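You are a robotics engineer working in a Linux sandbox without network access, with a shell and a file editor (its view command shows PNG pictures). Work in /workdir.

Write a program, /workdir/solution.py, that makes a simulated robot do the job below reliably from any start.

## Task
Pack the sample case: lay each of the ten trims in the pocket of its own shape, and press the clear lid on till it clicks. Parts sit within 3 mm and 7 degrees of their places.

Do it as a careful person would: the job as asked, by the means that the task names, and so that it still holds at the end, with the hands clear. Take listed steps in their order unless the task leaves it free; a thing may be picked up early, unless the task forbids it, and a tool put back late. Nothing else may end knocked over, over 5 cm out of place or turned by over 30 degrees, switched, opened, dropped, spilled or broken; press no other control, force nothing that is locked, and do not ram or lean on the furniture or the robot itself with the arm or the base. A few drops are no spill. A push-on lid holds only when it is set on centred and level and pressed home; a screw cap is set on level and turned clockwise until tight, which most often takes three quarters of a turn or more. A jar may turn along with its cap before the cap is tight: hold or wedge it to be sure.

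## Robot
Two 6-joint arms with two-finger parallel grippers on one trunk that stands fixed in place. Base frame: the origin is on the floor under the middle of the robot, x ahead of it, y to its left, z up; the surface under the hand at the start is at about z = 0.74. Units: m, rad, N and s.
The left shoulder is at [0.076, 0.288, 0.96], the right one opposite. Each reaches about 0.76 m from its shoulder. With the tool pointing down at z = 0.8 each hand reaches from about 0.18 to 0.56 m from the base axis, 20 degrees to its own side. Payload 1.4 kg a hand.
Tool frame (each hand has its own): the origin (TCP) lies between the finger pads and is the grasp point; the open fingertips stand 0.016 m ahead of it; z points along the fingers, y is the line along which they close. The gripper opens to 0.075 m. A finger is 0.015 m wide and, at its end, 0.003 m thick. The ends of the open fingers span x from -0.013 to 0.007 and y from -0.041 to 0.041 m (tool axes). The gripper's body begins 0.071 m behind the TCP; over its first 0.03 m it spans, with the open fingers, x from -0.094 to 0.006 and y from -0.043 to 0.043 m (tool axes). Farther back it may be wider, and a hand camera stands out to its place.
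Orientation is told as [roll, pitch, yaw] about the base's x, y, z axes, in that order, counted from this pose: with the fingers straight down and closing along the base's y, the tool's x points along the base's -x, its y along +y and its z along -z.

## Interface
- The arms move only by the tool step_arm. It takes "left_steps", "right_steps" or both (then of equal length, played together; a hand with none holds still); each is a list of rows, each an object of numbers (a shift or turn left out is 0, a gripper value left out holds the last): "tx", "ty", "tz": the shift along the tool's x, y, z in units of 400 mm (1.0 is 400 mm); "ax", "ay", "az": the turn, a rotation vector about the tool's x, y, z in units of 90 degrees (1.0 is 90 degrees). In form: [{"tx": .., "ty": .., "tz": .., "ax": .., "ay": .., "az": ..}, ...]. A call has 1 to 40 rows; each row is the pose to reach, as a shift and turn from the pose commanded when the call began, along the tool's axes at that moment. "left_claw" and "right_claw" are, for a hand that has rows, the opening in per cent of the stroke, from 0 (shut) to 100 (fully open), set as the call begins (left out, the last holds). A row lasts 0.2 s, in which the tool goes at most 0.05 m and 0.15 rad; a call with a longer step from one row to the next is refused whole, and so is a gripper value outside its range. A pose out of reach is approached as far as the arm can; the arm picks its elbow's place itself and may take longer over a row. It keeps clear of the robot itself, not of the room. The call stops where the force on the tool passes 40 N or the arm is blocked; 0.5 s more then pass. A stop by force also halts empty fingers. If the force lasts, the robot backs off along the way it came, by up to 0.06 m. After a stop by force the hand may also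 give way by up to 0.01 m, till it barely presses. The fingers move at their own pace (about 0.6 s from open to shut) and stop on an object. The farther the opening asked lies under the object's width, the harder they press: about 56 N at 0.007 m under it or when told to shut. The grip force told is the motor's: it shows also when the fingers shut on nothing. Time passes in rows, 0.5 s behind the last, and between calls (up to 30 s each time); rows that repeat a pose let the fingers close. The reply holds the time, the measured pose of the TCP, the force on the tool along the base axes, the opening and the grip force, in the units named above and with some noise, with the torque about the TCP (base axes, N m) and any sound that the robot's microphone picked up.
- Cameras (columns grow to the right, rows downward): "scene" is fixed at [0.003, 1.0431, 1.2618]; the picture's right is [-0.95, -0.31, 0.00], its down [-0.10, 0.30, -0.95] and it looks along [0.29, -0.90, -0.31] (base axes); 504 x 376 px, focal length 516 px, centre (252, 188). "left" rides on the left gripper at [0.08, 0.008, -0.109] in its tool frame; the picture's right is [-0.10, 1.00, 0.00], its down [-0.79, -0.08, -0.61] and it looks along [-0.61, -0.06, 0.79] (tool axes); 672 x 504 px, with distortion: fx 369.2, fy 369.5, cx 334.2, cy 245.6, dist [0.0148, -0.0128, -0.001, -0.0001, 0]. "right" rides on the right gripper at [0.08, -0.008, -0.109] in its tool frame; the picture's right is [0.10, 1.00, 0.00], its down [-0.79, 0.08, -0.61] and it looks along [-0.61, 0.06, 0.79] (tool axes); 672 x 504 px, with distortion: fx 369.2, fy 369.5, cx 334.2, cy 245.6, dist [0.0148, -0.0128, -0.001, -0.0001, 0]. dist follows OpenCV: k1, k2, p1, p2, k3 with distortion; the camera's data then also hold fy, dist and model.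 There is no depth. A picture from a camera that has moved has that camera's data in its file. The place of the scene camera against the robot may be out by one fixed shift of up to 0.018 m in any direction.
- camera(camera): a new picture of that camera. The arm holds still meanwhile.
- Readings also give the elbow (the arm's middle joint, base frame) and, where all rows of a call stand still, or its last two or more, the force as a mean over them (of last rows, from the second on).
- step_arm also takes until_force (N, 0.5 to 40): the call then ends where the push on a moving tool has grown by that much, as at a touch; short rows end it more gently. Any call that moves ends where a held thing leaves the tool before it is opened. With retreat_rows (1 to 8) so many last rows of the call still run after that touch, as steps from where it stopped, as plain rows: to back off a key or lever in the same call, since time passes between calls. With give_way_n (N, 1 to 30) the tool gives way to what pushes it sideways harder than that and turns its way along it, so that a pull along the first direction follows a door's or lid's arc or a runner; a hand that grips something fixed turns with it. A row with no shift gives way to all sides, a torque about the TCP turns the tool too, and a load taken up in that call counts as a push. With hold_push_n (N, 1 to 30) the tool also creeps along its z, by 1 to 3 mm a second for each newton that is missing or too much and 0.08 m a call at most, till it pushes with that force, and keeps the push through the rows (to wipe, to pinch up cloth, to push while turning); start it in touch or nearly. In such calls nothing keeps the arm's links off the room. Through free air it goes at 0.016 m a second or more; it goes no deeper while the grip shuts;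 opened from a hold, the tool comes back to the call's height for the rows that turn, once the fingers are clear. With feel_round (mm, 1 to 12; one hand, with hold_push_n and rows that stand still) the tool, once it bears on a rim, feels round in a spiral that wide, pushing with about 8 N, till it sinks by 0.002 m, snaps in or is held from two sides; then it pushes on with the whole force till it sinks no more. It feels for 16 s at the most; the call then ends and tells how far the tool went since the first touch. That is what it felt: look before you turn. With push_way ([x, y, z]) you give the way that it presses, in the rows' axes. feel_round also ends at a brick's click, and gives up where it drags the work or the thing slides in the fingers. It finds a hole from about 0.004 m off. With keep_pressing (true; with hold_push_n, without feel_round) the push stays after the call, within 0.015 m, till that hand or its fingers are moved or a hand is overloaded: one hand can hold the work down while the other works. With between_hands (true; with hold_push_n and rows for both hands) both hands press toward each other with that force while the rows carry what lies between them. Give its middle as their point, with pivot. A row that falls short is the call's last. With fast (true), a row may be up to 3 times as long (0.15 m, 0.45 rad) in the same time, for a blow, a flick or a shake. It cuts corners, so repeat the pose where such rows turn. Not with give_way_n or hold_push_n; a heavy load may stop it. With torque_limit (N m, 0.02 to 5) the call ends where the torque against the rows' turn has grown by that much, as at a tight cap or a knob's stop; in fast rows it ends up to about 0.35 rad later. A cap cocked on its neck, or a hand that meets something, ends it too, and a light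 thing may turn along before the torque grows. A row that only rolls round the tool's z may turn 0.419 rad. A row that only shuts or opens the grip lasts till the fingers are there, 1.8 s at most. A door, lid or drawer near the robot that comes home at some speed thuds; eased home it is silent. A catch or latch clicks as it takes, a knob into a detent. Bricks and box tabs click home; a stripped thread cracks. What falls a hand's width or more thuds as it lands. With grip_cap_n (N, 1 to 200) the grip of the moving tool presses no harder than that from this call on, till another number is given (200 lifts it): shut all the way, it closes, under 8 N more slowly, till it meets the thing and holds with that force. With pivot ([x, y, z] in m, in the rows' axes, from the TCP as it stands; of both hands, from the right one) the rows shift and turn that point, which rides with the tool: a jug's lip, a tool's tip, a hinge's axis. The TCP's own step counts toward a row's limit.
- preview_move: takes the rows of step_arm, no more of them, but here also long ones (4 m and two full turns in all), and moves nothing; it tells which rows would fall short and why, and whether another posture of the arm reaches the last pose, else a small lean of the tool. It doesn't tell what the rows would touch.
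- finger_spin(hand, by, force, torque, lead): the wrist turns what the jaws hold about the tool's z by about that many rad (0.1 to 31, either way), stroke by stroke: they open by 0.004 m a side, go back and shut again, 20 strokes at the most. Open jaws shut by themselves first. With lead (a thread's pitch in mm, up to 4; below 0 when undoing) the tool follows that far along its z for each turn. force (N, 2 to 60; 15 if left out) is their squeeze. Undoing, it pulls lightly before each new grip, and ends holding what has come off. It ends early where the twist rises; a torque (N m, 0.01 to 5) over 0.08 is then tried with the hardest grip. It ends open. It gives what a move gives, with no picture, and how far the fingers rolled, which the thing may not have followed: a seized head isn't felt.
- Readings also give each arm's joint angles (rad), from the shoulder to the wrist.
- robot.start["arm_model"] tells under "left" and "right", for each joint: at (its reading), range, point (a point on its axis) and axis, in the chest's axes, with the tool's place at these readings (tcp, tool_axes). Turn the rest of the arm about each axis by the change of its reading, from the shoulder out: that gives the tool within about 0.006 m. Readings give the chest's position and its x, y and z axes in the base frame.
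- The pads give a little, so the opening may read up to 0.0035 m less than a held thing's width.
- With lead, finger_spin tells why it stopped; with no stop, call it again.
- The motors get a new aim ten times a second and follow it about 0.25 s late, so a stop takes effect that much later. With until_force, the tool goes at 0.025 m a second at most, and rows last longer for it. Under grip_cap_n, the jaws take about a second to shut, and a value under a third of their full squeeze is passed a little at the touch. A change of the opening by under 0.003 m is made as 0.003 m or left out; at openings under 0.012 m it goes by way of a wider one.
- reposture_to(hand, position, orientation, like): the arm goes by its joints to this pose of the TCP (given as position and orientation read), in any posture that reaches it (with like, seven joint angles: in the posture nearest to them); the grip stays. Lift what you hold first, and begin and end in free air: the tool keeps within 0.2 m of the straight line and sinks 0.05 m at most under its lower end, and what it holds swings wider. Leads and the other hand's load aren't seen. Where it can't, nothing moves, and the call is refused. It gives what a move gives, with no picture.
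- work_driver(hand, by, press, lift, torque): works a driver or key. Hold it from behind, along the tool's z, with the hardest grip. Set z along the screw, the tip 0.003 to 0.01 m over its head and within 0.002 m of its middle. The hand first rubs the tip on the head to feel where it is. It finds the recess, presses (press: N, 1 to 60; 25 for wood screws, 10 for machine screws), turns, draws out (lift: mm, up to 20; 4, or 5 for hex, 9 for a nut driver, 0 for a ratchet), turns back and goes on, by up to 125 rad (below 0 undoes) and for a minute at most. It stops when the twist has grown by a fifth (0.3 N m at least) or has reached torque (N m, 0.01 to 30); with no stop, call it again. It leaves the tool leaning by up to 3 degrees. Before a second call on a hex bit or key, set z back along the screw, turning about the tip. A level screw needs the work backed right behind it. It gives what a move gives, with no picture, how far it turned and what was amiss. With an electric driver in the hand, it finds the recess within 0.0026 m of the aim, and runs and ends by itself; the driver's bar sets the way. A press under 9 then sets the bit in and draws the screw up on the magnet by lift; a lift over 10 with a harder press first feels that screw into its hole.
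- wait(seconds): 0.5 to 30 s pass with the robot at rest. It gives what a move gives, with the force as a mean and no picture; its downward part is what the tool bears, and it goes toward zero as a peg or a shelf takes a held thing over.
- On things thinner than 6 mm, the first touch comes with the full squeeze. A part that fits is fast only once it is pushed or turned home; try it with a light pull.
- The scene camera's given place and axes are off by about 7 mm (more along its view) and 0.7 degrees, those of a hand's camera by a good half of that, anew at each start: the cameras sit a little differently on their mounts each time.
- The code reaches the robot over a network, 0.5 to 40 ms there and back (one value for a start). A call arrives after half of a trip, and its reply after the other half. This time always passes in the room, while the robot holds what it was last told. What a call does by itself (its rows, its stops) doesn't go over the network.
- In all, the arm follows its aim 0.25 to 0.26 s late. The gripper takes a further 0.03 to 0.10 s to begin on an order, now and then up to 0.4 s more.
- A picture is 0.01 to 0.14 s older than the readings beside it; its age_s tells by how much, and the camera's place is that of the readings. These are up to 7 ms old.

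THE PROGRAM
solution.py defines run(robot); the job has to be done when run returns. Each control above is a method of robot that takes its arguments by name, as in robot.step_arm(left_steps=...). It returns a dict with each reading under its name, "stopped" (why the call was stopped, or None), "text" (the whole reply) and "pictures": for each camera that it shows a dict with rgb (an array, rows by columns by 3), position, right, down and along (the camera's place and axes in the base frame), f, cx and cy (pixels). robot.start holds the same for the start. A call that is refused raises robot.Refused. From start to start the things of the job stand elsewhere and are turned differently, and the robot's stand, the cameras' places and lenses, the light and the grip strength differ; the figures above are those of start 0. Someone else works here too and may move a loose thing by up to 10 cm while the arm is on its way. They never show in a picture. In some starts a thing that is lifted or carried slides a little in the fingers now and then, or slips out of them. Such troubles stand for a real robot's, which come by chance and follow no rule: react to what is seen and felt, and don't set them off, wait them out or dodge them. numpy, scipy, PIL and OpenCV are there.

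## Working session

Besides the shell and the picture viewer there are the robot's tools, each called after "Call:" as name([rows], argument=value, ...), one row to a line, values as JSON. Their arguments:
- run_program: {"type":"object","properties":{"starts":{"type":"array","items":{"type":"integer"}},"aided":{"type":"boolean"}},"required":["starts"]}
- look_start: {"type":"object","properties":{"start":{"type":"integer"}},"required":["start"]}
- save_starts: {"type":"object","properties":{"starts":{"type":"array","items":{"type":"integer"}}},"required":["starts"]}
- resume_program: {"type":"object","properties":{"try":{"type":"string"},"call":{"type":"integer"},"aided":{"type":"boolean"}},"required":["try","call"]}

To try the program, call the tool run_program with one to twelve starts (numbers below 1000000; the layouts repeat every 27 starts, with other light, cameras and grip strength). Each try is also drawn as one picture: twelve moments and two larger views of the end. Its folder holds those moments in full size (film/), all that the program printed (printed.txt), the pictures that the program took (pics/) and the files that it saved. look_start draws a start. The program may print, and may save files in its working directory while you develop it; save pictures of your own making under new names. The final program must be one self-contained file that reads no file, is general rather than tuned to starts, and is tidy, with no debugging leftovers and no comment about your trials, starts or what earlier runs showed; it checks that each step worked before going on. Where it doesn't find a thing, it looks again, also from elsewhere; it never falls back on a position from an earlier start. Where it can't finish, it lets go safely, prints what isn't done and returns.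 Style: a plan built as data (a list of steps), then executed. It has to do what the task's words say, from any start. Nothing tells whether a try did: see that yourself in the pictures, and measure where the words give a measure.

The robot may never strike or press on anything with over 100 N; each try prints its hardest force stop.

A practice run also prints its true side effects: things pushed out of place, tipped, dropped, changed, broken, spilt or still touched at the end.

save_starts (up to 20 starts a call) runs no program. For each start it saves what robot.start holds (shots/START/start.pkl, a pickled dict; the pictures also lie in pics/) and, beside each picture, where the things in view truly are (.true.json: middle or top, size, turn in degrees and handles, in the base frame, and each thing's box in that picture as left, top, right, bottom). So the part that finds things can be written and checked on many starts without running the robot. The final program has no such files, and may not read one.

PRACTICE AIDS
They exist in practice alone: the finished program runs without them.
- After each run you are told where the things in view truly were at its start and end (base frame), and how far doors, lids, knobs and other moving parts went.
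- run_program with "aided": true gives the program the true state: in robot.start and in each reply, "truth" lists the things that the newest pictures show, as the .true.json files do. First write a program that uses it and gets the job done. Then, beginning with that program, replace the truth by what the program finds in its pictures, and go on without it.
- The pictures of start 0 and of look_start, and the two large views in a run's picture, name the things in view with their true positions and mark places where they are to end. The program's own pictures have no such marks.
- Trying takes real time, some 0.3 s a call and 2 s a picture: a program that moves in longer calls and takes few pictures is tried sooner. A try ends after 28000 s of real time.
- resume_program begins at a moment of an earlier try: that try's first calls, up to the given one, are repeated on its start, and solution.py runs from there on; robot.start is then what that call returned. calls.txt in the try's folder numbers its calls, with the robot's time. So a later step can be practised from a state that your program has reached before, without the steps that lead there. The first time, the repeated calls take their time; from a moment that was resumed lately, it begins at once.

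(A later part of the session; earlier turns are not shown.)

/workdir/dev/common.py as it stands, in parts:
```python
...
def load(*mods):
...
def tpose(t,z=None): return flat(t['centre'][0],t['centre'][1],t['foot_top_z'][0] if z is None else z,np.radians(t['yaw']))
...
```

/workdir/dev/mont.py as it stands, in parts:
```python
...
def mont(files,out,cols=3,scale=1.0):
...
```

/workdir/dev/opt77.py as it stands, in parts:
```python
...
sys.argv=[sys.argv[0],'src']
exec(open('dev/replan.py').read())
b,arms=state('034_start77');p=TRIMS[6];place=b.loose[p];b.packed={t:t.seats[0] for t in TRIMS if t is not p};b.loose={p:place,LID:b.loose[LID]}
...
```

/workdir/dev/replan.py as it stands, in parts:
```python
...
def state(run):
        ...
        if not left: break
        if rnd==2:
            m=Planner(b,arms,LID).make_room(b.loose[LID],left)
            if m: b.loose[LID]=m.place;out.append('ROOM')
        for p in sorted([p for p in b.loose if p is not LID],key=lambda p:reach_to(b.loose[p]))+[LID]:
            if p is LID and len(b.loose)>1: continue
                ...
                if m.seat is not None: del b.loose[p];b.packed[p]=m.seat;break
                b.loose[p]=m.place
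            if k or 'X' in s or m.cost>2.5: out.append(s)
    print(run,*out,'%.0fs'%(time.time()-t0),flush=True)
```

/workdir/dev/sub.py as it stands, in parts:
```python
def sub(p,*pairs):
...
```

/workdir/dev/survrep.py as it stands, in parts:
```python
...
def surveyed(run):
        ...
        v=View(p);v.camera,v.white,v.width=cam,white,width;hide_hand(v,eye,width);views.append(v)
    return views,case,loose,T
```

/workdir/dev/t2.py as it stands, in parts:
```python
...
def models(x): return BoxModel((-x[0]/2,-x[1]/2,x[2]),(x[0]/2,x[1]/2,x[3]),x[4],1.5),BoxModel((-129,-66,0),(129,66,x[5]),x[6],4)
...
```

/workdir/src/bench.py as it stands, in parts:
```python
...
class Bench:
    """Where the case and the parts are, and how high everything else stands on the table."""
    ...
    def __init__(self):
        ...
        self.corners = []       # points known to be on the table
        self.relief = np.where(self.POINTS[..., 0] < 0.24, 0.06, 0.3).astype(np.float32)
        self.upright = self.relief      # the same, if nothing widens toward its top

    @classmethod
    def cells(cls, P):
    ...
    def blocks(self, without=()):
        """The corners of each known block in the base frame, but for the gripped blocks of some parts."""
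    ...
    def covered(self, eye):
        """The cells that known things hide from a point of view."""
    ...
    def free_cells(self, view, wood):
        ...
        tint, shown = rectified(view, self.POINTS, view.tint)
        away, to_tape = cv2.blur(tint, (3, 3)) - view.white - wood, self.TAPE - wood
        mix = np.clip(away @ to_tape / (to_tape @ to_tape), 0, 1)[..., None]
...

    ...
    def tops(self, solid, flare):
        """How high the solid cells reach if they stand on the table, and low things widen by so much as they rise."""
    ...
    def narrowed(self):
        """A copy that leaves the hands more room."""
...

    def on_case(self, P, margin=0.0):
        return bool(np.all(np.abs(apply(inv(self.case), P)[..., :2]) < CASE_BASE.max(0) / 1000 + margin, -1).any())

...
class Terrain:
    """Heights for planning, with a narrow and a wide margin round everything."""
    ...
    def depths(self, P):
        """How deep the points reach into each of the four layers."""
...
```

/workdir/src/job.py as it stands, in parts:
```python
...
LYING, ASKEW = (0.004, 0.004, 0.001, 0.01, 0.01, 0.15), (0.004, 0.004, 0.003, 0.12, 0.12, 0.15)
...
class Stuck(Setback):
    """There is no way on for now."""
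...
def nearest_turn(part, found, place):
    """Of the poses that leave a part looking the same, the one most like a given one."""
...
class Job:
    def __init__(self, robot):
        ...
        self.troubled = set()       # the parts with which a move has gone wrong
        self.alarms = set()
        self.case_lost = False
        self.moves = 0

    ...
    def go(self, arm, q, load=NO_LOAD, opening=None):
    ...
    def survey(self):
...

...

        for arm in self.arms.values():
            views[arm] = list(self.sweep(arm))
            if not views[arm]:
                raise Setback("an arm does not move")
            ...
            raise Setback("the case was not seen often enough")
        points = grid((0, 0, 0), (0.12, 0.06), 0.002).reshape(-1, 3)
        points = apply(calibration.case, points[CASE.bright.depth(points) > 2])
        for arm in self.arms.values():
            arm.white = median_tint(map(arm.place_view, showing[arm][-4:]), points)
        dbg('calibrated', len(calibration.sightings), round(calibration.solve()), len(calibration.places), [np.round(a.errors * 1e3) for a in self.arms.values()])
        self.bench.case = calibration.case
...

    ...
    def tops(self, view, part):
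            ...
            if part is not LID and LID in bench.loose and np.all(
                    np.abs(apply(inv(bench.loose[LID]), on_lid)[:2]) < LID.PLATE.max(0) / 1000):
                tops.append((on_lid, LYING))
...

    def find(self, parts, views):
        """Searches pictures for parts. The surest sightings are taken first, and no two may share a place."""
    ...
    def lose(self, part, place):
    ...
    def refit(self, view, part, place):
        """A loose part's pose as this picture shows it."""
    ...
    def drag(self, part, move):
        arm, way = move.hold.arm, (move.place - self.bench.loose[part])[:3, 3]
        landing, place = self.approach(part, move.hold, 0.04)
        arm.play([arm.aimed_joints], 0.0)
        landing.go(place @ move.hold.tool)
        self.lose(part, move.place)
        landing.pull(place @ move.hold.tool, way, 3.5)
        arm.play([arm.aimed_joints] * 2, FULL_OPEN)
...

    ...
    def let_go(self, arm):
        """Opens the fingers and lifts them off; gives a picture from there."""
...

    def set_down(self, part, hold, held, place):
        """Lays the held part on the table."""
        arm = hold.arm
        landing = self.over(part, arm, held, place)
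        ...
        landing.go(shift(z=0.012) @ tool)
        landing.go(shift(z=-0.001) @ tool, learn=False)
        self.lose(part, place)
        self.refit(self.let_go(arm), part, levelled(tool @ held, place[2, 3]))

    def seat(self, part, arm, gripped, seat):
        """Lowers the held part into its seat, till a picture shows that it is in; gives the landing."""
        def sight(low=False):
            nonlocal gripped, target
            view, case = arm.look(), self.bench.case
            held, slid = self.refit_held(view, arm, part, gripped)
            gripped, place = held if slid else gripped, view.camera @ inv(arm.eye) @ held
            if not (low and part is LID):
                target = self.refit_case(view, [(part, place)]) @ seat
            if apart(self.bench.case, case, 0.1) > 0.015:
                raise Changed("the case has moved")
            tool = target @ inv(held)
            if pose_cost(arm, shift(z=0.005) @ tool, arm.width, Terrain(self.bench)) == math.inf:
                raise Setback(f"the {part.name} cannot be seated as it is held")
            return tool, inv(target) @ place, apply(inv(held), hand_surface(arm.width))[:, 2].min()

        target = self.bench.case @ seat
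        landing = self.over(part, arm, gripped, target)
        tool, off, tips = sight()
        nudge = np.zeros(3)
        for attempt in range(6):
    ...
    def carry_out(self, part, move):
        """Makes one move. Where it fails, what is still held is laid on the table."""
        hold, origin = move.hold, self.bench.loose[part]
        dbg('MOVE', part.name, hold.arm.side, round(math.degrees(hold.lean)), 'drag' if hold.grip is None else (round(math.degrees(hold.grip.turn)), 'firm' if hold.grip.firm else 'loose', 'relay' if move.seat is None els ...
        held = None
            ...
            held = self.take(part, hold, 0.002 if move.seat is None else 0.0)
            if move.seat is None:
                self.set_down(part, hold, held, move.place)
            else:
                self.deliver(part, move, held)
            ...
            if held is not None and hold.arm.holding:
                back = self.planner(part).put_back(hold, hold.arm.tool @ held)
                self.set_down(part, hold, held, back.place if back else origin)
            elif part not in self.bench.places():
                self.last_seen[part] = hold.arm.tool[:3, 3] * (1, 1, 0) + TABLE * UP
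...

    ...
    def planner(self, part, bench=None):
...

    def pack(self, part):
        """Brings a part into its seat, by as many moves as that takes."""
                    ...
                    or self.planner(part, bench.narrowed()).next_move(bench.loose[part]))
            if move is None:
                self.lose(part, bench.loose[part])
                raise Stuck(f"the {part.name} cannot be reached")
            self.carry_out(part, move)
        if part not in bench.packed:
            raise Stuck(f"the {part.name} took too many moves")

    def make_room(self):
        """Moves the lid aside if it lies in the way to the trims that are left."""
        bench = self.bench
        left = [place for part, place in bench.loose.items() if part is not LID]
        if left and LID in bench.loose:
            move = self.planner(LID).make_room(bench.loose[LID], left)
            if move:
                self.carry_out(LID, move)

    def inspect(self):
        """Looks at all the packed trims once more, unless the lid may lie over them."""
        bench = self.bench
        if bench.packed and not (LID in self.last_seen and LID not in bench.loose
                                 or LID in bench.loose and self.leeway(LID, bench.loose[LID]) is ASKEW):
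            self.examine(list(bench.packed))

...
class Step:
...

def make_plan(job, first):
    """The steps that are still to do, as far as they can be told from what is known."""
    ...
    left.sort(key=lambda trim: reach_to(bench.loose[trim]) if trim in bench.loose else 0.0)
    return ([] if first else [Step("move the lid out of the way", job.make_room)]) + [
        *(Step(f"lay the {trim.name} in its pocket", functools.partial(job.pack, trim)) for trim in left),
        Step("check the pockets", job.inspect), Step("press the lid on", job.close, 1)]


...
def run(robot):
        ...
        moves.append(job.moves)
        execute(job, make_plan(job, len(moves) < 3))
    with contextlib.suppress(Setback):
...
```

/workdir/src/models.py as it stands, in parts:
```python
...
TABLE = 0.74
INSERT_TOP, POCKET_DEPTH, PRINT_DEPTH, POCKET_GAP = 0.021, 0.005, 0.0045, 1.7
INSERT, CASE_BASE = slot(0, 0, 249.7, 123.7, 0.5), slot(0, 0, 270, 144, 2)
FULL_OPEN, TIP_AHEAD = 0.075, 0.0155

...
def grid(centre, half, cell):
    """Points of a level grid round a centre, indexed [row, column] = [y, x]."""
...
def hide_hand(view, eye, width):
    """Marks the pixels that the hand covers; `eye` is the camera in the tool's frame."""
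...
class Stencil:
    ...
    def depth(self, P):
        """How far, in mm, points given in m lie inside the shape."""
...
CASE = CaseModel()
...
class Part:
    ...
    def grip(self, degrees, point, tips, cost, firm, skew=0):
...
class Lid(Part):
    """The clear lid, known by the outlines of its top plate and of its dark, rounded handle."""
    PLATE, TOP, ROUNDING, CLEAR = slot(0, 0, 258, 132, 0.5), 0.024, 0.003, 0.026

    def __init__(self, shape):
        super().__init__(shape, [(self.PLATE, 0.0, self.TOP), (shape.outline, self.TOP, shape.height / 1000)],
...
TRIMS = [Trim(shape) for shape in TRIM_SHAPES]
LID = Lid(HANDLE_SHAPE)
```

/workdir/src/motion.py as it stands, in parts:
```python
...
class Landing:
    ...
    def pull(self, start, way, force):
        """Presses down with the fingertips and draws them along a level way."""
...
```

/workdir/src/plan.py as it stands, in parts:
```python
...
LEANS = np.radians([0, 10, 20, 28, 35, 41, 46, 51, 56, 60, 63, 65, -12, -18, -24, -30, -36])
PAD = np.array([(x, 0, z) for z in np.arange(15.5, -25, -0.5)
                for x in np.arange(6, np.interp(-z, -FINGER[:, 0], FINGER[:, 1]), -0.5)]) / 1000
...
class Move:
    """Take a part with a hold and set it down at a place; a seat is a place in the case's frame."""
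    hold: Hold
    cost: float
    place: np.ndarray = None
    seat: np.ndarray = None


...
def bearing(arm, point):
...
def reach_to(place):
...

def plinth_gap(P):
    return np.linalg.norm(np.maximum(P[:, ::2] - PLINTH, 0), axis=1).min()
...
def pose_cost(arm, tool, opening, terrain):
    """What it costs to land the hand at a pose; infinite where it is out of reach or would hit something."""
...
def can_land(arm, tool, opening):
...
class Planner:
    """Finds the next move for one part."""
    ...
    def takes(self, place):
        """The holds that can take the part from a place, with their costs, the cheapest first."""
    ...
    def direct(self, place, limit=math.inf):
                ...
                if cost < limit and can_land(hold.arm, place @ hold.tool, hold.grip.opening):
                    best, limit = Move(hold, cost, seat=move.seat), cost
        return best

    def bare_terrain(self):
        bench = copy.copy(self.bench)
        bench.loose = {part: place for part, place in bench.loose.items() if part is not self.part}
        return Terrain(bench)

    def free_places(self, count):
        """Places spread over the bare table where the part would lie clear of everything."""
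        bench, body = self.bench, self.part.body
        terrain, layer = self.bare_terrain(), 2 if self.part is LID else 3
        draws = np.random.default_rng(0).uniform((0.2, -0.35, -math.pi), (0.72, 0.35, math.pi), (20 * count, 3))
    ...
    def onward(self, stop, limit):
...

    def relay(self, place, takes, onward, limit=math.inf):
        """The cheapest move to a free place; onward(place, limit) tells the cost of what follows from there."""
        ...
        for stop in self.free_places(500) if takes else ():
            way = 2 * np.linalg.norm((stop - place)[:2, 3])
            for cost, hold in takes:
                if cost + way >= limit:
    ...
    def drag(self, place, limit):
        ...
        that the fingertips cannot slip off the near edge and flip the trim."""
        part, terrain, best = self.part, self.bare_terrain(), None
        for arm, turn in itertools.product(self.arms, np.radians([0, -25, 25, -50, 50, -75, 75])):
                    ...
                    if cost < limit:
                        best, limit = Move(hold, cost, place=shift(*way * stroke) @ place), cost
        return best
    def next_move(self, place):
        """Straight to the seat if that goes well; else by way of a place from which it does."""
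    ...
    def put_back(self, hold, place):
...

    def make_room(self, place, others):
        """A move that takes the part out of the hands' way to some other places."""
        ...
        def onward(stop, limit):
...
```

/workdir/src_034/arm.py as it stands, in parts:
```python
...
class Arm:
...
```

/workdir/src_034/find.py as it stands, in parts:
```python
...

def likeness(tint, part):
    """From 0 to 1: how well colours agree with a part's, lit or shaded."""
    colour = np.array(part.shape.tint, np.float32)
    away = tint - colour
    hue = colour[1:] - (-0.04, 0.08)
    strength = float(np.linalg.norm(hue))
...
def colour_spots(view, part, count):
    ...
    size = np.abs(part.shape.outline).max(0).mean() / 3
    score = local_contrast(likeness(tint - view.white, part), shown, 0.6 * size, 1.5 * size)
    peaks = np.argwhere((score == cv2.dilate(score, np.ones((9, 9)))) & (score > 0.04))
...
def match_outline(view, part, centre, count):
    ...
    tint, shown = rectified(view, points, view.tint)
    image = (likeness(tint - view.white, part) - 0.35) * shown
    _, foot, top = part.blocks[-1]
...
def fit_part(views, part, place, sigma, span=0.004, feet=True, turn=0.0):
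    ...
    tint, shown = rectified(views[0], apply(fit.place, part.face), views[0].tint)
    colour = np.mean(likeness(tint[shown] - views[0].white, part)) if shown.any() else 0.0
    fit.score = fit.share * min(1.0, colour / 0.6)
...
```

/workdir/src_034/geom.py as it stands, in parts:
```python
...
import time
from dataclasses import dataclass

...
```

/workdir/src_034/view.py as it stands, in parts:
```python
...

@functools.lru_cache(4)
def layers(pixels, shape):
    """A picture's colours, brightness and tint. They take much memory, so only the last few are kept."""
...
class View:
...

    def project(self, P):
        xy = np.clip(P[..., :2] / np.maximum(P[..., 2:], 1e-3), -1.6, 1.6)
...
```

View /workdir/out/m.png

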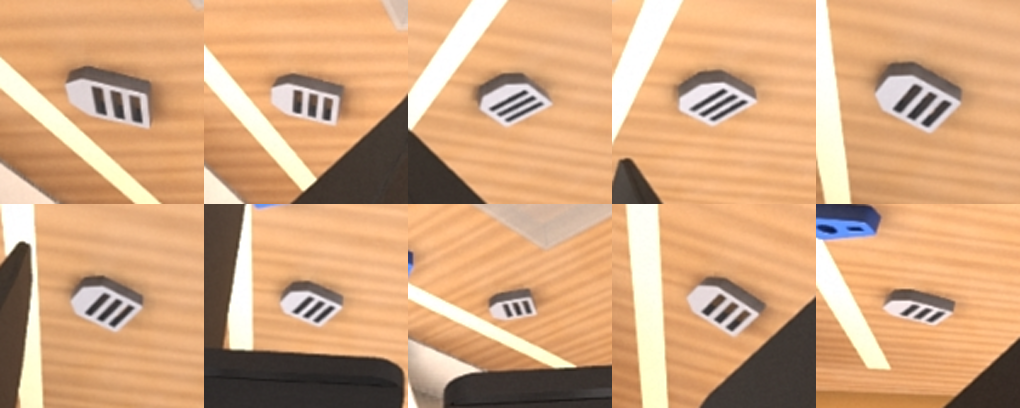

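```bash
cd /workdir; cat > dev/whites.py <<'E'
from survrep import *
out={}
for run in sys.argv[1:]:
    try: views,case,loose,T=surveyed(run)
    except Exception as e: print(run,e);continue
    for white in {tuple(v.white) for v in views}:
        vs=[v for v in views if tuple(v.white)==white];b=Bench();b.case=case;b.loose={p:tpose(T['sample case lid' if p is LID else p.name]) for p in TRIMS+[LID] if p.name in T or p is LID}
        middle=np.all(np.abs(b.POINTS[...,:2]-case[:2,3]-(0.12,0))<.22,2);wood=median_tint(vs,b.POINTS[middle&(b.covered(10*UP)==0)][::9])
        P=grid((0,0,0),(.12,.06),.002).reshape(-1,3);ins=apply(case,P[CASE.bright.depth(P)>2]);pr=apply(case,P[(CASE.pockets.depth(P)>3)&(CASE.spots.depth(P)<-1.5)]-UP*.0045)
        rgb=np.vstack([(lambda a,s:a[s])(*rectified(v,ins,v.rgb)) for v in vs[-4:]]);pt=median_tint(vs[-4:],pr)
        tr={}
        for p,pl in b.loose.items():
            near=sorted([v for v in vs if in_view(v,p,pl)>.9],key=lambda v:np.linalg.norm(v.camera[:3,3]-pl[:3,3]))[:3]
            if near: tr[p.name]=median_tint(near,apply(pl,p.face))
        out[run,white]=dict(wood=wood,prints=pt,trims=tr,rgb=np.median(rgb,0))
        print(run[-8:],np.round(white,2),np.median(rgb,0).round(),'wood',np.round(wood-white,2),'print',np.round(pt-white,2),flush=True)
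pickle.dump(out,open('out/whites_%s.pkl'%sys.argv[1],'wb'))
E
(PYTHONPATH=$PYTHONPATH:dev python dev/whites.py $(ls runs | grep -E "^03[34]_start") > /tmp/a.txt 2>&1 &); PYTHONPATH=$PYTHONPATH:dev python dev/whites.py $(ls runs | grep -E "^03[15]_start") > /tmp/b.txt 2>&1; sleep 20; cat /tmp/a.txt /tmp/b.txt | sort -k2 | awk 'NR%2==0 || /25[0-9]\./' | cut -c1-120
```

```text
_start24 [ 4.99  0.15 -0.13] [166. 143. 125.] wood [-0.43  0.24 -0.24] print [-0.73  0.01 -0.  ]
_start62 [ 5.01  0.08 -0.06] [165. 153. 145.] wood [-0.36  0.23 -0.23] print [-0.64 -0.    0.02]
_start11 [ 5.05  0.09 -0.11] [168. 153. 137.] wood [-0.46  0.24 -0.24] print [-0.71  0.   -0.  ]
_start64 [ 5.11  0.06 -0.04] [171. 161. 155.] wood [-0.43  0.22 -0.22] print [-0.72 -0.    0.01]
_start24 [ 5.12  0.13 -0.1 ] [185. 162. 146.] wood [-0.5   0.24 -0.25] print [-0.72  0.01  0.  ]
_start93 [ 5.13  0.11 -0.1 ] [184. 164. 148.] wood [-0.45  0.24 -0.25] print [-0.68  0.    0.  ]
_start94 [ 5.16  0.06 -0.04] [179. 169. 162.] wood [-0.46  0.23 -0.23] print [-0.69  0.    0.01]
_start74 [ 5.17  0.09 -0.09] [188. 171. 157.] wood [-0.51  0.24 -0.24] print [-0.69  0.    0.01]
_start77 [ 5.17  0.14 -0.12] [196. 170. 150.] wood [-0.48  0.23 -0.25] print [-0.7   0.01  0.  ]
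_start64 [ 5.18  0.06 -0.03] [183. 173. 167.] wood [-0.43  0.22 -0.23] print [-0.69 -0.    0.01]
_start39 [ 5.18  0.11 -0.07] [192. 171. 158.] wood [-0.41  0.22 -0.23] print [-0.63  0.01  0.  ]
_start60 [ 5.2   0.05 -0.06] [185. 175. 164.] wood [-0.37  0.22 -0.22] print [-0.75 -0.    0.01]
_start59 [ 5.2   0.09 -0.08] [193. 177. 163.] wood [-0.45  0.22 -0.24] print [-0.68  0.    0.01]
_start93 [ 5.2   0.13 -0.11] [201. 176. 157.] wood [-0.44  0.24 -0.25] print [-0.72  0.01  0.  ]
_start57 [ 5.21  0.13 -0.13] [204. 178. 157.] wood [-0.44  0.23 -0.24] print [-0.69  0.02 -0.  ]
_start42 [ 5.22  0.1  -0.1 ] [201. 181. 165.] wood [-0.46  0.23 -0.23] print [-0.72  0.    0.01]
_start80 [ 5.23  0.1  -0.09] [201. 182. 166.] wood [-0.47  0.23 -0.24] print [-0.7   0.01  0.  ]
_start71 [ 5.25  0.08 -0.07] [201. 186. 174.] wood [-0.48  0.23 -0.24] print [-0.69  0.    0.01]
1_start1 [ 5.25  0.12 -0.12] [209. 187. 167.] wood [-0.41  0.22 -0.24] print [-0.63  0.02  0.  ]
_start69 [ 5.26  0.05 -0.08] [200. 189. 175.] wood [-0.49  0.24 -0.24] print [-0.72  0.    0.  ]
_start72 [ 5.26  0.11 -0.1 ] [210. 187. 170.] wood [-0.47  0.23 -0.24] print [-0.71  0.01  0.  ]
_start31 [ 5.28  0.08 -0.11] [212. 195. 173.] wood [-0.48  0.22 -0.25] print [-0.68  0.01 -0.  ]
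_start80 [ 5.29  0.12 -0.11] [218. 194. 174.] wood [-0.47  0.23 -0.24] print [-0.63  0.    0.  ]
_start61 [ 5.3   0.06 -0.06] [209. 197. 187.] wood [-0.4   0.22 -0.23] print [-0.67  0.    0.01]
_start82 [ 5.31  0.07 -0.07] [213. 198. 183.] wood [-0.37  0.23 -0.25] print [-0.67  0.03 -0.01]
1_start1 [ 5.31  0.09 -0.09] [217. 198. 180.] wood [-0.44  0.22 -0.24] print [-0.68  0.01  0.  ]
_start32 [ 5.32  0.07 -0.09] [216. 202. 184.] wood [-0.35  0.21 -0.23] print [-0.67  0.    0.  ]
_start85 [ 5.34  0.07 -0.06] [222. 205. 189.] wood [-0.62  0.21 -0.18] print [-0.75  0.01  0.04]
start104 [ 5.35  0.   -0.05] [210. 209. 199.] wood [-0.47  0.21 -0.24] print [-0.62 -0.    0.01]
_start54 [ 5.36  0.09 -0.09] [228. 209. 190.] wood [-0.43  0.22 -0.24] print [-0.7  0.   0. ]
_start57 [ 5.37  0.11 -0.13] [238. 213. 188.] wood [-0.46  0.24 -0.25] print [-0.64  0.04 -0.01]
_start56 [ 5.39  0.08 -0.06] [232. 214. 201.] wood [-0.47  0.22 -0.23] print [-0.71  0.    0.01]
_start87 [ 5.41  0.1  -0.1 ] [244. 219. 199.] wood [-0.42  0.21 -0.22] print [-0.73  0.01  0.01]
_start79 [ 5.43  0.04 -0.08] [234. 226. 210.] wood [-0.5   0.22 -0.24] print [-0.67  0.01  0.  ]
_start32 [ 5.46  0.05 -0.1 ] [249. 235. 212.] wood [-0.45  0.21 -0.24] print [-0.59  0.01  0.  ]
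_start90 [ 5.55  0.   -0.01] [255. 254. 250.] wood [-0.33  0.29 -0.32] print [-0.56  0.09 -0.09]
_start90 [ 5.55  0.   -0.01] [255. 255. 253.] wood [-0.37  0.27 -0.3 ] print [-0.49  0.07 -0.07]
```

```bash
cd /workdir; cat > /tmp/p4.py <<'E'
from sub import sub
sub('src/view.py',
("""@functools.lru_cache(4)
def layers""","""BRIGHTEST = math.log(255 + 4)


@functools.lru_cache(4)
def layers"""),
("""np.float32)


BRIGHTEST""","""np.float32)
BRIGHTEST"""),
("""    def project(self, P):""","""    def exposed(self, tint):
        \"\"\"How a tint, given against the insert's, shows in full light, where it may be overexposed.\"\"\"
        return np.minimum((self.white + tint) @ np.linalg.inv(TINT_AXES), BRIGHTEST) @ TINT_AXES - self.white

    def project(self, P):"""))
sub('src/find.py',
('''def likeness(tint, part):
    """From 0 to 1: how well colours agree with a part's, lit or shaded."""
    colour = np.array(part.shape.tint, np.float32)
    away = tint - colour
''','''def insert_tint(views, case):
    """The insert's tint in some pictures. Where it is overexposed, the grey prints in the pockets tell it."""
    points = grid((0, 0, 0), (0.12, 0.06), 0.002).reshape(-1, 3)
    white = median_tint(views, apply(case, points[CASE.bright.depth(points) > 2]))
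    if np.max(white @ np.linalg.inv(TINT_AXES)) < BRIGHTEST - 0.03:
        return white
    prints = points[(CASE.pockets.depth(points) > 3) & (CASE.spots.depth(points) < -1.5)] - UP * PRINT_DEPTH
    return median_tint(views, apply(case, prints)) - np.array(PRINT_TINT, np.float32)


def likeness(view, tint, part):
    """From 0 to 1: how well tints in a picture agree with a part's, lit or shaded."""
    own = np.array(part.shape.tint)
    return np.maximum(*(tint_match(tint - view.white, colour.astype(np.float32)) for colour in (own, view.exposed(own))))


def tint_match(tint, colour):
    away = tint - colour
'''),
("likeness(tint - view.white, part), shown, 0.6","likeness(view, tint, part), shown, 0.6"),
("(likeness(tint - view.white, part) - 0.35)","(likeness(view, tint, part) - 0.35)"),
("likeness(tint[shown] - views[0].white, part)","likeness(views[0], tint[shown], part)"))
sub('src/models.py',("FULL_OPEN, TIP_AHEAD =","PRINT_TINT = (-0.67, 0.005, 0.005)\nFULL_OPEN, TIP_AHEAD ="))
sub('src/bench.py',("- wood, self.TAPE - wood","- wood, view.exposed(self.TAPE) - wood"))
sub('src/job.py',
("""        points = grid((0, 0, 0), (0.12, 0.06), 0.002).reshape(-1, 3)
        points = apply(calibration.case, points[CASE.bright.depth(points) > 2])
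        for arm in self.arms.values():
            arm.white = median_tint(map(arm.place_view, showing[arm][-4:]), points)
""","""        for arm in self.arms.values():
            arm.white = insert_tint([arm.place_view(view) for view in showing[arm][-4:]], calibration.case)
"""))
sub('dev/survrep.py',("    return views,case,loose,T","""    P=apply(case,grid((0,0,0),(.12,.06),.01).reshape(-1,3))
    for w in {tuple(v.white) for v in views}:
        vs=[v for v in views if tuple(v.white)==w];new=insert_tint([v for v in vs if rectified(v,P,v.clear)[1].mean()>.6][-4:],case)
        for v in vs:v.white=new
    return views,case,loose,T"""))
E
PYTHONPATH=$PYTHONPATH:dev python /tmp/p4.py; grep -n "TINT_AXES = " -A3 src/view.py
cat > dev/findall.py <<'E'
# finder on the surveys of runs: weakest parts and errors
from survrep import *
import survrep
for run in sys.argv[1:]:
    views,case,loose,T=surveyed(run);j=Job.__new__(Job);j.bench=Bench();j.bench.case=case;out=[]
    best=collections.defaultdict(list) if 0 else {}
    real=survrep.search_part
    def spy(view,part,top,sigma):
        f=real(view,part,top,sigma);t=T.get('sample case lid' if part is LID else part.name)
        s=f.score*min(1,f.cover/(.5 if part is LID else .85));ok=t is not None and np.linalg.norm(f.place[:2,3]-t['centre'][:2])<.008
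        best.setdefault((part.name,ok),[]).append(s);return f
    survrep.search_part=spy;t0=time.time();j.find(TRIMS+[LID],views);survrep.search_part=real
    for p in TRIMS+[LID]:
        t=T.get('sample case lid' if p is LID else p.name);g=sorted(best.get((p.name,True),[0]))[::-1];b=max(best.get((p.name,False),[0]))
        if p not in j.bench.loose: out.append('MISSED '+p.name)
        elif t and apart(nearest_turn(p,j.bench.loose[p],tpose(t)),tpose(t),.02)>.008: out.append('WRONG %s %.3f'%(p.name,apart(nearest_turn(p,j.bench.loose[p],tpose(t)),tpose(t),.02)))
        if g[0]<.88 or b>.72: out.append('%s true %.2f(%d) false %.2f'%(p.name.split()[-2:][0][:5]+p.name.split()[-1][:2],g[0],sum(x>.76 for x in g),b))
    print(run[4:],np.round(views[0].white,2),*out,'%.0fs'%(time.time()-t0),sep=' | ',flush=True)
E
(PYTHONPATH=$PYTHONPATH:dev python dev/findall.py $(ls runs | grep -E "^03[34]_start") > /tmp/a.txt 2>&1 &); PYTHONPATH=$PYTHONPATH:dev timeout 560 python dev/findall.py $(ls runs | grep -E "^03[51]_start" | sort -r) > /tmp/b.txt 2>&1; sleep 10; cat /tmp/b.txt /tmp/a.txt | cut -c1-200
```

```text
4:TINT_AXES = np.array([[1 / 3, 1, 0], [1 / 3, -1, -1], [1 / 3, 0, 1]], np.float32)
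5-BRIGHTEST = math.log(255 + 4)
6-
7-
start94 | [ 5.01  0.02 -0.02] | 19s
start93 | [ 5.13  0.11 -0.1 ] | 18s
start92 | [ 5.18  0.03 -0.  ] | cordlo true 0.90(7) false 0.91 | 24s
start90 | [ 5.65  0.09 -0.1 ] | 17s
start88 | [ 5.23  0.06 -0.07] | lidli true 0.85(4) false 0.51 | 21s
start87 | [ 4.97  0.07 -0.08] | strapbu true 0.90(1) false 0.77 | 14s
start85 | [ 5.32  0.14 -0.13] | 15s
start82 | [ 5.31  0.07 -0.07] | lidli true 0.80(1) false 0.62 | 21s
start104 | [ 5.18  0.08 -0.06] | 17s
start49 | [ 5.25  0.09 -0.11] | 19s
start43 | [ 5.15  0.1  -0.11] | 14s
start42 | [ 5.22  0.1  -0.1 ] | strapbu true 0.98(1) false 0.82 | 17s
start39 | [ 5.18  0.11 -0.07] | strapbu true 0.99(3) false 0.76 | 19s
start32 | [ 5.32  0.07 -0.09] | 18s
start31 | [ 5.28  0.08 -0.11] | 16s
start24 | [ 4.99  0.15 -0.13] | strapbu true 0.95(2) false 0.78 | strapsl true 0.90(1) false 0.78 | 19s
start11 | [ 5.05  0.09 -0.11] | 18s
start1 | [ 5.31  0.09 -0.09] | 21s
start56 | [ 5.39  0.08 -0.06] | 12s
start64 | [ 5.11  0.06 -0.04] | strapbu true 0.99(1) false 0.86 | 19s
start68 | [ 5.27  0.09 -0.1 ] | 18s
start69 | [ 5.26  0.05 -0.08] | lidli true 0.83(1) false 0.77 | 18s
start71 | [ 5.25  0.08 -0.07] | 13s
start72 | [ 5.26  0.11 -0.1 ] | 13s
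start73 | [ 5.32  0.07 -0.07] | 16s
start74 | [ 5.17  0.09 -0.09] | 16s
start75 | [ 5.17  0.07 -0.02] | strapbu true 0.95(1) false 0.86 | 13s
start54 | [ 5.36  0.09 -0.09] | 13s
start57 | [ 5.21  0.13 -0.13] | strapbu true 0.99(1) false 0.82 | lidli true 0.87(2) false 0.65 | 21s
start59 | [ 5.2   0.11 -0.1 ] | strapbu true 0.98(1) false 0.81 | 16s
start60 | [ 4.97  0.04 -0.05] | 12s
start61 | [ 5.3   0.06 -0.05] | 21s
start62 | [ 5.06  0.08 -0.05] | strapbu true 0.88(4) false 0.67 | 16s
start77 | [ 5.17  0.14 -0.12] | 17s
start79 | [ 5.2   0.21 -0.18] | WRONG triangle ring 0.046 | 13s
start80 | [ 5.23  0.1  -0.09] | 17s
```

```bash
cd /workdir
cat > dev/false.py <<'E'
from survrep import *
ims=[]
for run in sys.argv[1:]:
    views,case,loose,T=surveyed(run);j=Job.__new__(Job);j.bench=Bench();j.bench.case=case
    for part in TRIMS+[LID]:
        t=T.get('sample case lid' if part is LID else part.name)
        for i,v in enumerate(views):
            for top,sigma in j.tops(v,part):
                if np.linalg.norm(top[:2]-t['centre'][:2])<.012: continue
                f=search_part(v,part,top,sigma);s=f.score*min(1,f.cover/(.5 if part is LID else .85))
                if s>.78 and np.linalg.norm(f.place[:2,3]-t['centre'][:2])>.008:
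                    near=min(T,key=lambda k:np.linalg.norm(f.place[:2,3]-T[k]['centre'][:2]));d=np.linalg.norm(top-v.camera[:3,3])
                    print(run,part.name,i,'%.2f d %.2f'%(s,d),f.place[:3,3],'askew' if sigma is ASKEW else '',near,T[near]['centre'])
                    u=v.project(apply(inv(v.camera),top)).astype(int);ims.append(cv2.copyMakeBorder(v.rgb.astype(np.uint8)[...,::-1].copy(),50,50,50,50,0)[u[1]:u[1]+100,u[0]:u[0]+100])
mont(ims[:16],'out/m.png',8,1.3)
E
PYTHONPATH=$PYTHONPATH:dev timeout 550 python dev/false.py 035_start92 033_start64 033_start75 031_start42 | cut -c1-170 | head -30; grep -E "found triangle|refit triangle" runs/034_start79/dbg.txt | cut -c1-120
```

```text
033_start64 strap buckle 21 0.86 d 0.28 [0.372 0.184 0.756] askew strap buckle [0.337, 0.271, 0.746]
033_start64 strap slider 4 0.79 d 0.39 [ 0.607 -0.106  0.74 ]  ladder lock [0.609, -0.11, 0.745]
033_start64 strap slider 25 0.84 d 0.54 [ 0.616 -0.111  0.74 ]  ladder lock [0.609, -0.11, 0.745]
033_start64 triangle ring 25 0.92 d 0.64 [ 0.689 -0.181  0.74 ]  triangle ring [0.677, -0.178, 0.745]
033_start75 strap buckle 21 0.86 d 0.29 [0.309 0.132 0.758] askew strap buckle [0.395, 0.145, 0.746]
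033_start75 strap slider 23 0.78 d 0.48 [ 0.404 -0.135  0.74 ]  ladder lock [0.402, -0.133, 0.745]
031_start42 strap buckle 19 0.82 d 0.28 [0.44  0.219 0.756] askew sample case [0.398, 0.124, 0.75]
125s c93 p26 found triangle ring 0.8492 [0.4188 -0.1967 0.7403] 3 0.0037
308s c209 p49   refit triangle ring 0.99 0.99 1 [-0.2 -0.6 0 0.2 -2.1 3.1]
312s c212 p50   refit triangle ring 0.99 0.29 1 [-0.7 0.1 -0.4 -0.6 -0.3 0.8]
```

```bash
cd /workdir; cat > dev/wh2.py <<'E'
from survrep import *
P=grid((0,0,0),(.12,.06),.002).reshape(-1,3);pr=P[(CASE.pockets.depth(P)>3)&(CASE.spots.depth(P)<-1.5)]-UP*PRINT_DEPTH;ins=P[CASE.bright.depth(P)>2]
rows=[]
for run in sys.argv[1:]:
    V,case,loose,T=pickle.load(open(f'out/sv_{run}.pkl','rb'))
    for w in {tuple(x[3]) for x in V}:
        vs=[]
        for p,cam,eye,white,width in [x for x in V if tuple(x[3])==w][-4:]:
            v=View(p);v.camera=cam;hide_hand(v,eye,width);vs.append(v)
        a,b=median_tint(vs,apply(case,ins)),median_tint(vs,apply(case,pr));rows.append(b-a)
        if '79' in run or '90' in run or np.abs(b-a)[1:].max()>.025:print(run,np.round(w,2),a,b-a,np.exp(a@np.linalg.inv(TINT_AXES))-4)
print(np.median(rows,0),np.std(rows,0))
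E
PYTHONPATH=$PYTHONPATH:dev python dev/wh2.py $(ls runs | grep -E "^03[1345]_start")
```

```text
031_start31 [ 5.4   0.1  -0.11] [ 5.399  0.096 -0.111] [-0.664  0.027 -0.002] [240.683 218.221 194.965]
034_start57 [ 5.37  0.11 -0.13] [ 5.372  0.111 -0.125] [-0.642  0.038 -0.006] [237.641 212.261 186.784]
034_start79 [ 5.43  0.04 -0.08] [ 5.425  0.04  -0.076] [-0.664  0.015  0.003] [234.949 225.651 208.937]
034_start79 [ 5.2   0.21 -0.18] [ 5.197  0.214 -0.181] [-0.722  0.024 -0.005] [217.509 174.767 145.104]
035_start82 [ 5.31  0.07 -0.07] [ 5.307  0.066 -0.068] [-0.67   0.031 -0.007] [211.729 197.85  184.598]
035_start85 [ 5.34  0.07 -0.06] [ 5.339  0.071 -0.065] [-0.752  0.005  0.036] [219.237 203.877 190.847]
035_start90 [ 5.55  0.   -0.01] [ 5.546  0.001 -0.018] [-0.562  0.093 -0.079] [253.853 253.621 248.961]
035_start90 [ 5.55  0.   -0.01] [ 5.553  0.    -0.005] [-0.493  0.071 -0.072] [254.577 254.539 253.148]
[-0.685  0.005  0.005] [0.044 0.015 0.015]
```

```bash
cd /workdir; cat dev/mkresume.py; cat dev/build.sh; grep -n "" runs/035_start92/calls.txt | sed -n '545,552p' | cut -c1-100
```

```text
# mkresume.py RUN CALL : writes dev/x_state.py (survey replaced by the state of that try); build with ../dev/x_state.py
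from common import *
import base64,zlib
load('geom','shapes','view','models')
run,call=sys.argv[1],int(sys.argv[2])
log,notes=pickle.load(open(f'runs/{run}/log.pkl','rb'))
ks=[n[3] for n in notes if n[0]=='bench'];k=dict(ks[0]);T=truth(log,call+1)
C=tpose(T['sample case'],.761)
if apart(C,k['case'],1)>1.5: C=C@pose(rz(math.pi))
k['case']=C;k['loose']={};k['packed']=[]
for p in TRIMS+[LID]:
    P=tpose(T['sample case lid' if p is LID else p.name])
    if p is not LID and abs(P[2,3]-.756)<.001: k['packed'].append(p.name)
    else: k['loose'][p.name]=P
k={a:(b.tolist() if isinstance(b,np.ndarray) else b) for a,b in k.items()}
k['loose']={a:b.tolist() for a,b in k['loose'].items()};k['arms']={s:[x.tolist() for x in v] for s,v in k['arms'].items()}
blob=base64.b64encode(zlib.compress(json.dumps(k).encode())).decode()
open('dev/x_state.py','w').write(f'''

def _survey(self):
    import json, base64, zlib
    k = json.loads(zlib.decompress(base64.b64decode("{blob}")))
    b = self.bench; b.relief = np.array(k['relief'], np.float32); b.case = np.array(k['case'])
    for p in TRIMS + [LID]:
        if p.name in k['packed']: b.packed[p] = p.seats[0]
        else: b.loose[p] = np.array(k['loose'][p.name])
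    for s, a in self.arms.items(): a.errors, a.eye, a.white = map(np.array, k['arms'][s])
    b.corners = b.blocks() + [np.array([(.3,-.3,.74),(.3,.3,.74),(.7,.25,.74),(.7,-.25,.74)])]
    keep('bench', relief=b.relief, case=b.case, loose={{p.name: T for p, T in b.loose.items()}}, arms={{s: (a.errors, a.eye, a.white) for s, a in self.arms.items()}})
Job.survey = _survey
''')
print(len(k['packed']),list(k['loose']))
#!/bin/sh
cd /workdir/src
cat geom.py shapes.py view.py models.py find.py arm.py calib.py bench.py plan.py motion.py job.py "$@" ../dev/rec.py > ../solution.py
python -m py_compile ../solution.py && echo built
545:545 793.1 s preview_move
546:546 794.0 s step_arm
547:547 794.0 s preview_move
548:548 795.5 s step_arm
549:549 795.5 s camera
550:550 796.2 s preview_move
551:551 797.5 s step_arm
552:552 797.5 s preview_move
```

```bash
cd /workdir; cat > /tmp/p5.py <<'E'
from sub import sub
sub('src/geom.py',("from dataclasses import dataclass","from dataclasses import dataclass, replace"))
sub('src/bench.py',
('''    def on_case(self, P''','''    def without(self, *parts):
        bench = copy.copy(self)
        bench.loose = {part: place for part, place in self.loose.items() if part not in parts}
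        return bench

    def on_case(self, P'''))
sub('src/plan.py',
('''    """Take a part with a hold and set it down at a place; a seat is a place in the case's frame."""
    hold: Hold
    cost: float
    place: np.ndarray = None
    seat: np.ndarray = None
''','''    """Take a part with a hold and set it down at a place, or in a seat in the case's frame. A hold with
    no grip drags the part along a way instead; the lid, pulled along a way from its place, rakes in a catch."""
    hold: Hold
    cost: float
    place: np.ndarray = None
    seat: np.ndarray = None
    way: np.ndarray = None
    catch: Trim = None
'''),
("best, limit = Move(hold, cost, seat=move.seat), cost","best, limit = replace(move, cost=cost), cost"),
('''    def bare_terrain(self):
        bench = copy.copy(self.bench)
        bench.loose = {part: place for part, place in bench.loose.items() if part is not self.part}
        return Terrain(bench)

''',''),
("terrain, layer = self.bare_terrain(), 2","terrain, layer = Terrain(bench.without(self.part)), 2"),
("self.part, self.bare_terrain(), None","self.part, Terrain(self.bench.without(self.part)), None"),
("Move(hold, cost, place=shift(*way * stroke) @ place), cost","Move(hold, cost, way=way * stroke), cost"),
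('''    def relay(self, place''','''    def hindrance(self, stop):
        """What it costs that the lid, at a place, lies in the hands' way to the trims that are left."""
        trims = [place for part, place in self.bench.loose.items() if part is not LID]
        if self.part is not LID or not trims:
            return 0.0
        lanes = np.vstack([apply(flat(*place[:3, 3], heading_to(place)), LANE) for place in trims])
        return 100 * np.all(np.abs(apply(inv(stop), lanes)[:, :2]) < LID.HALF, 1).mean()

    def relay(self, place'''),
("way = 2 * np.linalg.norm((stop - place)[:2, 3])\n","way = 2 * np.linalg.norm((stop - place)[:2, 3]) + self.hindrance(stop)\n"),
('''def plinth_gap(P)''','''def heading_to(place):
    return math.atan2(place[1, 3] - math.copysign(BASE_Y, place[1, 3]), place[0, 3] - BASE_X)


def plinth_gap(P)'''),
("PAD = np.array(","LANE = grid((-0.07, 0, 0), (0.11, 0.06), 0.01).reshape(-1, 3)     # the room that a hand needs round a far trim\nPAD = np.array("))
s=open('src/plan.py').read();i=s.index('    def make_room(')
open('src/plan.py','w').write(s[:i]+'''    def make_room(self, place):
        """A move that takes the lid out of the hands' way."""
        return self.relay(place, self.takes(place), self.onward, self.onward(place, math.inf) + self.hindrance(place) - 1)


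class RakePlanner(Planner):
    """Finds the lid's next move toward raking in a trim that lies beyond the fingers' reach."""
    GAP, STROKE = 0.014, 0.14       # between the trim and the lid's outline; and the longest pull

    def __init__(self, bench, arms, trim, failed=()):
        self.trim = trim
        super().__init__(bench, arms, LID, failed)

    def final_moves(self):
        spot, terrain = self.bench.loose[self.trim][:3, 3], Terrain(self.bench.without(self.trim, LID))
        inner, moves = LID.HALF - self.trim.radius - self.GAP, []
        holds = [hold for hold in self.holds if hold.lean > 0.5 and abs(hold.tool[1, 2]) < 0.01]
        for hold, turn, side in itertools.product(holds, np.radians([0, -15, 15, -30, 30]), (0, -1, 1)):
            ahead = flat(*spot[:2], TABLE, bearing(hold.arm, spot) + turn)
            entry = ahead @ flat(-inner[0], side * inner[1], 0, math.pi * (hold.tool[0, 2] < 0))
            cost = hold.cost + pose_cost(hold.arm, entry @ hold.tool, hold.grip.release, terrain)
            if cost < math.inf and can_land(hold.arm, entry @ hold.tool, hold.grip.release):
                stroke = self.free_stroke(hold, entry, -ahead[:3, 0], terrain)
                if stroke > 0.04:
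                    cost += 40 * (self.STROKE - stroke * math.cos(turn))
                    moves.append(Move(hold, cost, place=entry, way=-ahead[:3, 0] * stroke, catch=self.trim))
        return sorted(moves, key=lambda move: move.cost)

    def free_stroke(self, hold, entry, way, terrain):
        """How far the lid can be pulled in a direction before it or the hand comes near something."""
        for stroke in np.linspace(0, self.STROKE, 15):
            stop = shift(*way * stroke) @ entry
            if (terrain.depths(apply(stop, LID.body))[2] > 0.002
                    or pose_cost(hold.arm, stop @ hold.tool, hold.grip.release, terrain) > 6):
                return stroke - 0.02
        return self.STROKE
''')
sub('src/models.py',("0.024, 0.003, 0.026\n","0.024, 0.003, 0.026\n    HALF = PLATE.max(0) / 1000\n"))
sub('src/job.py',
("< LID.PLATE.max(0) / 1000)","< LID.HALF)"),
("        self.alarms = set()\n","        self.put_off = set()        # the trims for which no move was found\n        self.alarms = set()\n"),
("""        arm, way = move.hold.arm, (move.place - self.bench.loose[part])[:3, 3]
""","""        arm, way = move.hold.arm, move.way
"""),
("        self.lose(part, move.place)\n        landing.pull","        self.lose(part, shift(*way) @ place)\n        landing.pull"),
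('''    def set_down(self, part, hold, held, place):
        """Lays the held part on the table."""
''','''    def lower(self, part, hold, held, place):
        """Brings the held part down onto the table; gives the landing, the tool's pose, and the part's in the hand."""
'''),
('''        landing.go(shift(z=-0.001) @ tool, learn=False)
        self.lose(part, place)
        self.refit(self.let_go(arm), part, levelled(tool @ held, place[2, 3]))
''','''        landing.go(shift(z=-0.001) @ tool, learn=False)
        return landing, tool, held

    def set_down(self, part, hold, held, place):
        _, tool, held = self.lower(part, hold, held, place)
        self.lose(part, place)
        self.refit(self.let_go(hold.arm), part, levelled(tool @ held, place[2, 3]))

    def lay_aside(self, part, hold, held, origin):
        """Lays the held part down where it suits, or else back where it came from."""
        move = self.planner(part).put_back(hold, hold.arm.tool @ held)
        self.set_down(part, hold, held, move.place if move else origin)

    def rake(self, move, held, origin):
        """Sets the held lid over a trim, pulls both nearer, and lays the lid aside."""
        loose, trim = self.bench.loose, move.catch
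        landing, tool, held = self.lower(LID, move.hold, held, move.place)
        loose[trim] = shift(*move.way * (1 - 0.01 / np.linalg.norm(move.way))) @ loose[trim]
        try:
            landing.pull(tool, move.way, 2.0)
            self.lay_aside(LID, move.hold, held, origin)
        finally:
            self.lose(trim, loose[trim])
'''),
("""            if move.seat is None:
                self.set_down(part, hold, held, move.place)
""","""            if move.catch:
                self.rake(move, held, origin)
            elif move.seat is None:
                self.set_down(part, hold, held, move.place)
"""),
("""                back = self.planner(part).put_back(hold, hold.arm.tool @ held)
                self.set_down(part, hold, held, back.place if back else origin)
""","""                self.lay_aside(part, hold, held, origin)
"""),
("""'relay' if move.seat is None else 'direct')""","""'rake' if move.catch else 'relay' if move.seat is None else 'direct')"""),
('''    def pack(self, part):''','''    def lid_move(self, trim):
        """A move of the lid that helps with a trim: out of the way if that is enough, else to rake the trim in."""
        bench = self.bench.narrowed()
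        if self.planner(trim, bench.without(LID)).next_move(bench.loose[trim]):
            return self.planner(LID).make_room(bench.loose[LID])
        return RakePlanner(bench, self.arms.values(), trim, self.failed[LID]).next_move(bench.loose[LID])

    def pack(self, part):'''),
("""            if move is None:
                self.lose(part, bench.loose[part])
                raise Stuck(f"the {part.name} cannot be reached")
            self.carry_out(part, move)
""","""            if move:
                self.carry_out(part, move)
            elif part is not LID and part in self.put_off and LID in bench.loose and (move := self.lid_move(part)):
                self.carry_out(LID, move)
            else:
                self.put_off.add(part)
                self.lose(part, bench.loose[part])
                raise Stuck(f"the {part.name} cannot be reached")
"""),
('''    def make_room(self):
        """Moves the lid aside if it lies in the way to the trims that are left."""
        bench = self.bench
        left = [place for part, place in bench.loose.items() if part is not LID]
        if left and LID in bench.loose:
            move = self.planner(LID).make_room(bench.loose[LID], left)
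            if move:
                self.carry_out(LID, move)

''',''),
("def make_plan(job, first):","def make_plan(job):"),
("""    return ([] if first else [Step("move the lid out of the way", job.make_room)]) + [
        *(Step(f"lay the {trim.name} in its pocket", functools.partial(job.pack, trim)) for trim in left),
        Step("check the pockets", job.inspect), Step("press the lid on", job.close, 1)]
""","""    return [*(Step(f"lay the {trim.name} in its pocket", functools.partial(job.pack, trim)) for trim in left),
            Step("check the pockets", job.inspect),
            Step("press the lid on", job.close, 1)]
"""),
("make_plan(job, len(moves) < 3)","make_plan(job)"))
sub('dev/replan.py',("""        if rnd==2:
            m=Planner(b,arms,LID).make_room(b.loose[LID],left)
            if m: b.loose[LID]=m.place;out.append('ROOM')
""",""),("b.loose[p]=m.place\n","b.loose[p]=m.place if g else shift(*m.way)@b.loose[p]\n"))
E
PYTHONPATH=$PYTHONPATH:dev python /tmp/p5.py; cat > dev/rakeplan.py <<'E'
import sys
runs=sys.argv[1:];sys.argv=[sys.argv[0],'src']
exec(open('dev/replan.py').read())
for run in runs:
  for spot in ((.822,.082),(.80,-.17),(.80,.28)):
    b,arms=state(run);p=TRIMS[9 if spot[1]>0 else 6];b.packed={t:t.seats[0] for t in TRIMS if t is not p};b.loose={p:flat(*spot,.74,1.4),LID:b.loose[LID]};t0=time.time();b=b.narrowed();out=[]
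    if np.all(np.abs(apply(inv(b.loose[LID]),b.loose[p][:3,3])[:2])<LID.HALF+.03):continue
    for k in range(4):
        pl=RakePlanner(b,arms,p);m=pl.next_move(b.loose[LID])
        if not m: out.append('X finals %d'%len(pl.finals));break
        out.append('%s%d g%d %s cost %.1f'%(m.hold.arm.side[0],round(np.degrees(m.hold.lean)),m.hold.grip.middle[0]*1e3,'rake %.2f'%np.linalg.norm(m.way) if m.catch else 'relay',m.cost))
        if m.catch: break
        b.loose[LID]=m.place
    print(run,spot,'r %.3f'%reach_to(b.loose[p]),out,'%.0fs'%(time.time()-t0),flush=True)
E
PYTHONPATH=$PYTHONPATH:dev timeout 550 python dev/rakeplan.py 035_start92 035_start85 035_start104 035_start90
```

```text
035_start92 (0.822, 0.082) r 0.793 ['l60 g0 rake 0.14 cost 3.0'] 3s
035_start92 (0.8, -0.17) r 0.751 ['r65 g-24 rake 0.14 cost 4.7'] 4s
035_start92 (0.8, 0.28) r 0.740 ['X finals 0'] 1s
035_start85 (0.822, 0.082) r 0.793 ['l60 g0 rake 0.14 cost 2.7'] 4s
035_start85 (0.8, -0.17) r 0.751 ['r60 g0 rake 0.14 cost 2.8'] 4s
035_start85 (0.8, 0.28) r 0.740 ['X finals 0'] 1s
035_start104 (0.822, 0.082) r 0.793 ['l46 g0 relay cost 10.8', 'l56 g24 rake 0.14 cost 3.7'] 7s
035_start104 (0.8, -0.17) r 0.751 ['l46 g0 relay cost 11.9', 'r56 g0 rake 0.07 cost 5.3'] 5s
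035_start104 (0.8, 0.28) r 0.740 ['l46 g0 relay cost 9.2', 'l46 g0 rake 0.14 cost 1.9'] 6s
035_start90 (0.822, 0.082) r 0.793 ['l56 g0 rake 0.14 cost 2.6'] 5s
035_start90 (0.8, -0.17) r 0.751 ['X finals 0'] 1s
035_start90 (0.8, 0.28) r 0.740 ['l46 g0 rake 0.14 cost 1.5'] 2s
```

```bash
cd /workdir; cat > dev/rel3.py <<'E'
import sys
runs=sys.argv[1:];sys.argv=[sys.argv[0],'src']
exec(open('dev/replan.py').read())
ims=[]
for run in runs:
    b,arms=state(run);im=cv2.applyColorMap((np.clip(b.upright/.1,0,1)**.5*255).astype(np.uint8),cv2.COLORMAP_JET)
    for c in b.blocks():cv2.polylines(im,[cv2.convexHull(np.round(b.cells(c)).astype(np.int32))],True,(255,255,255))
    for y in(.3,-.3):cv2.circle(im,tuple(b.cells(np.array([.06,y])).astype(int).tolist()),int(.78/.002),(200,200,200))
    ims.append(im[::-1][50:-50,90:].copy())
mont(ims,'out/m.png',3,.8)
E
PYTHONPATH=$PYTHONPATH:dev python dev/rel3.py 035_start92 035_start85 035_start90
```

```text
(no output)
```

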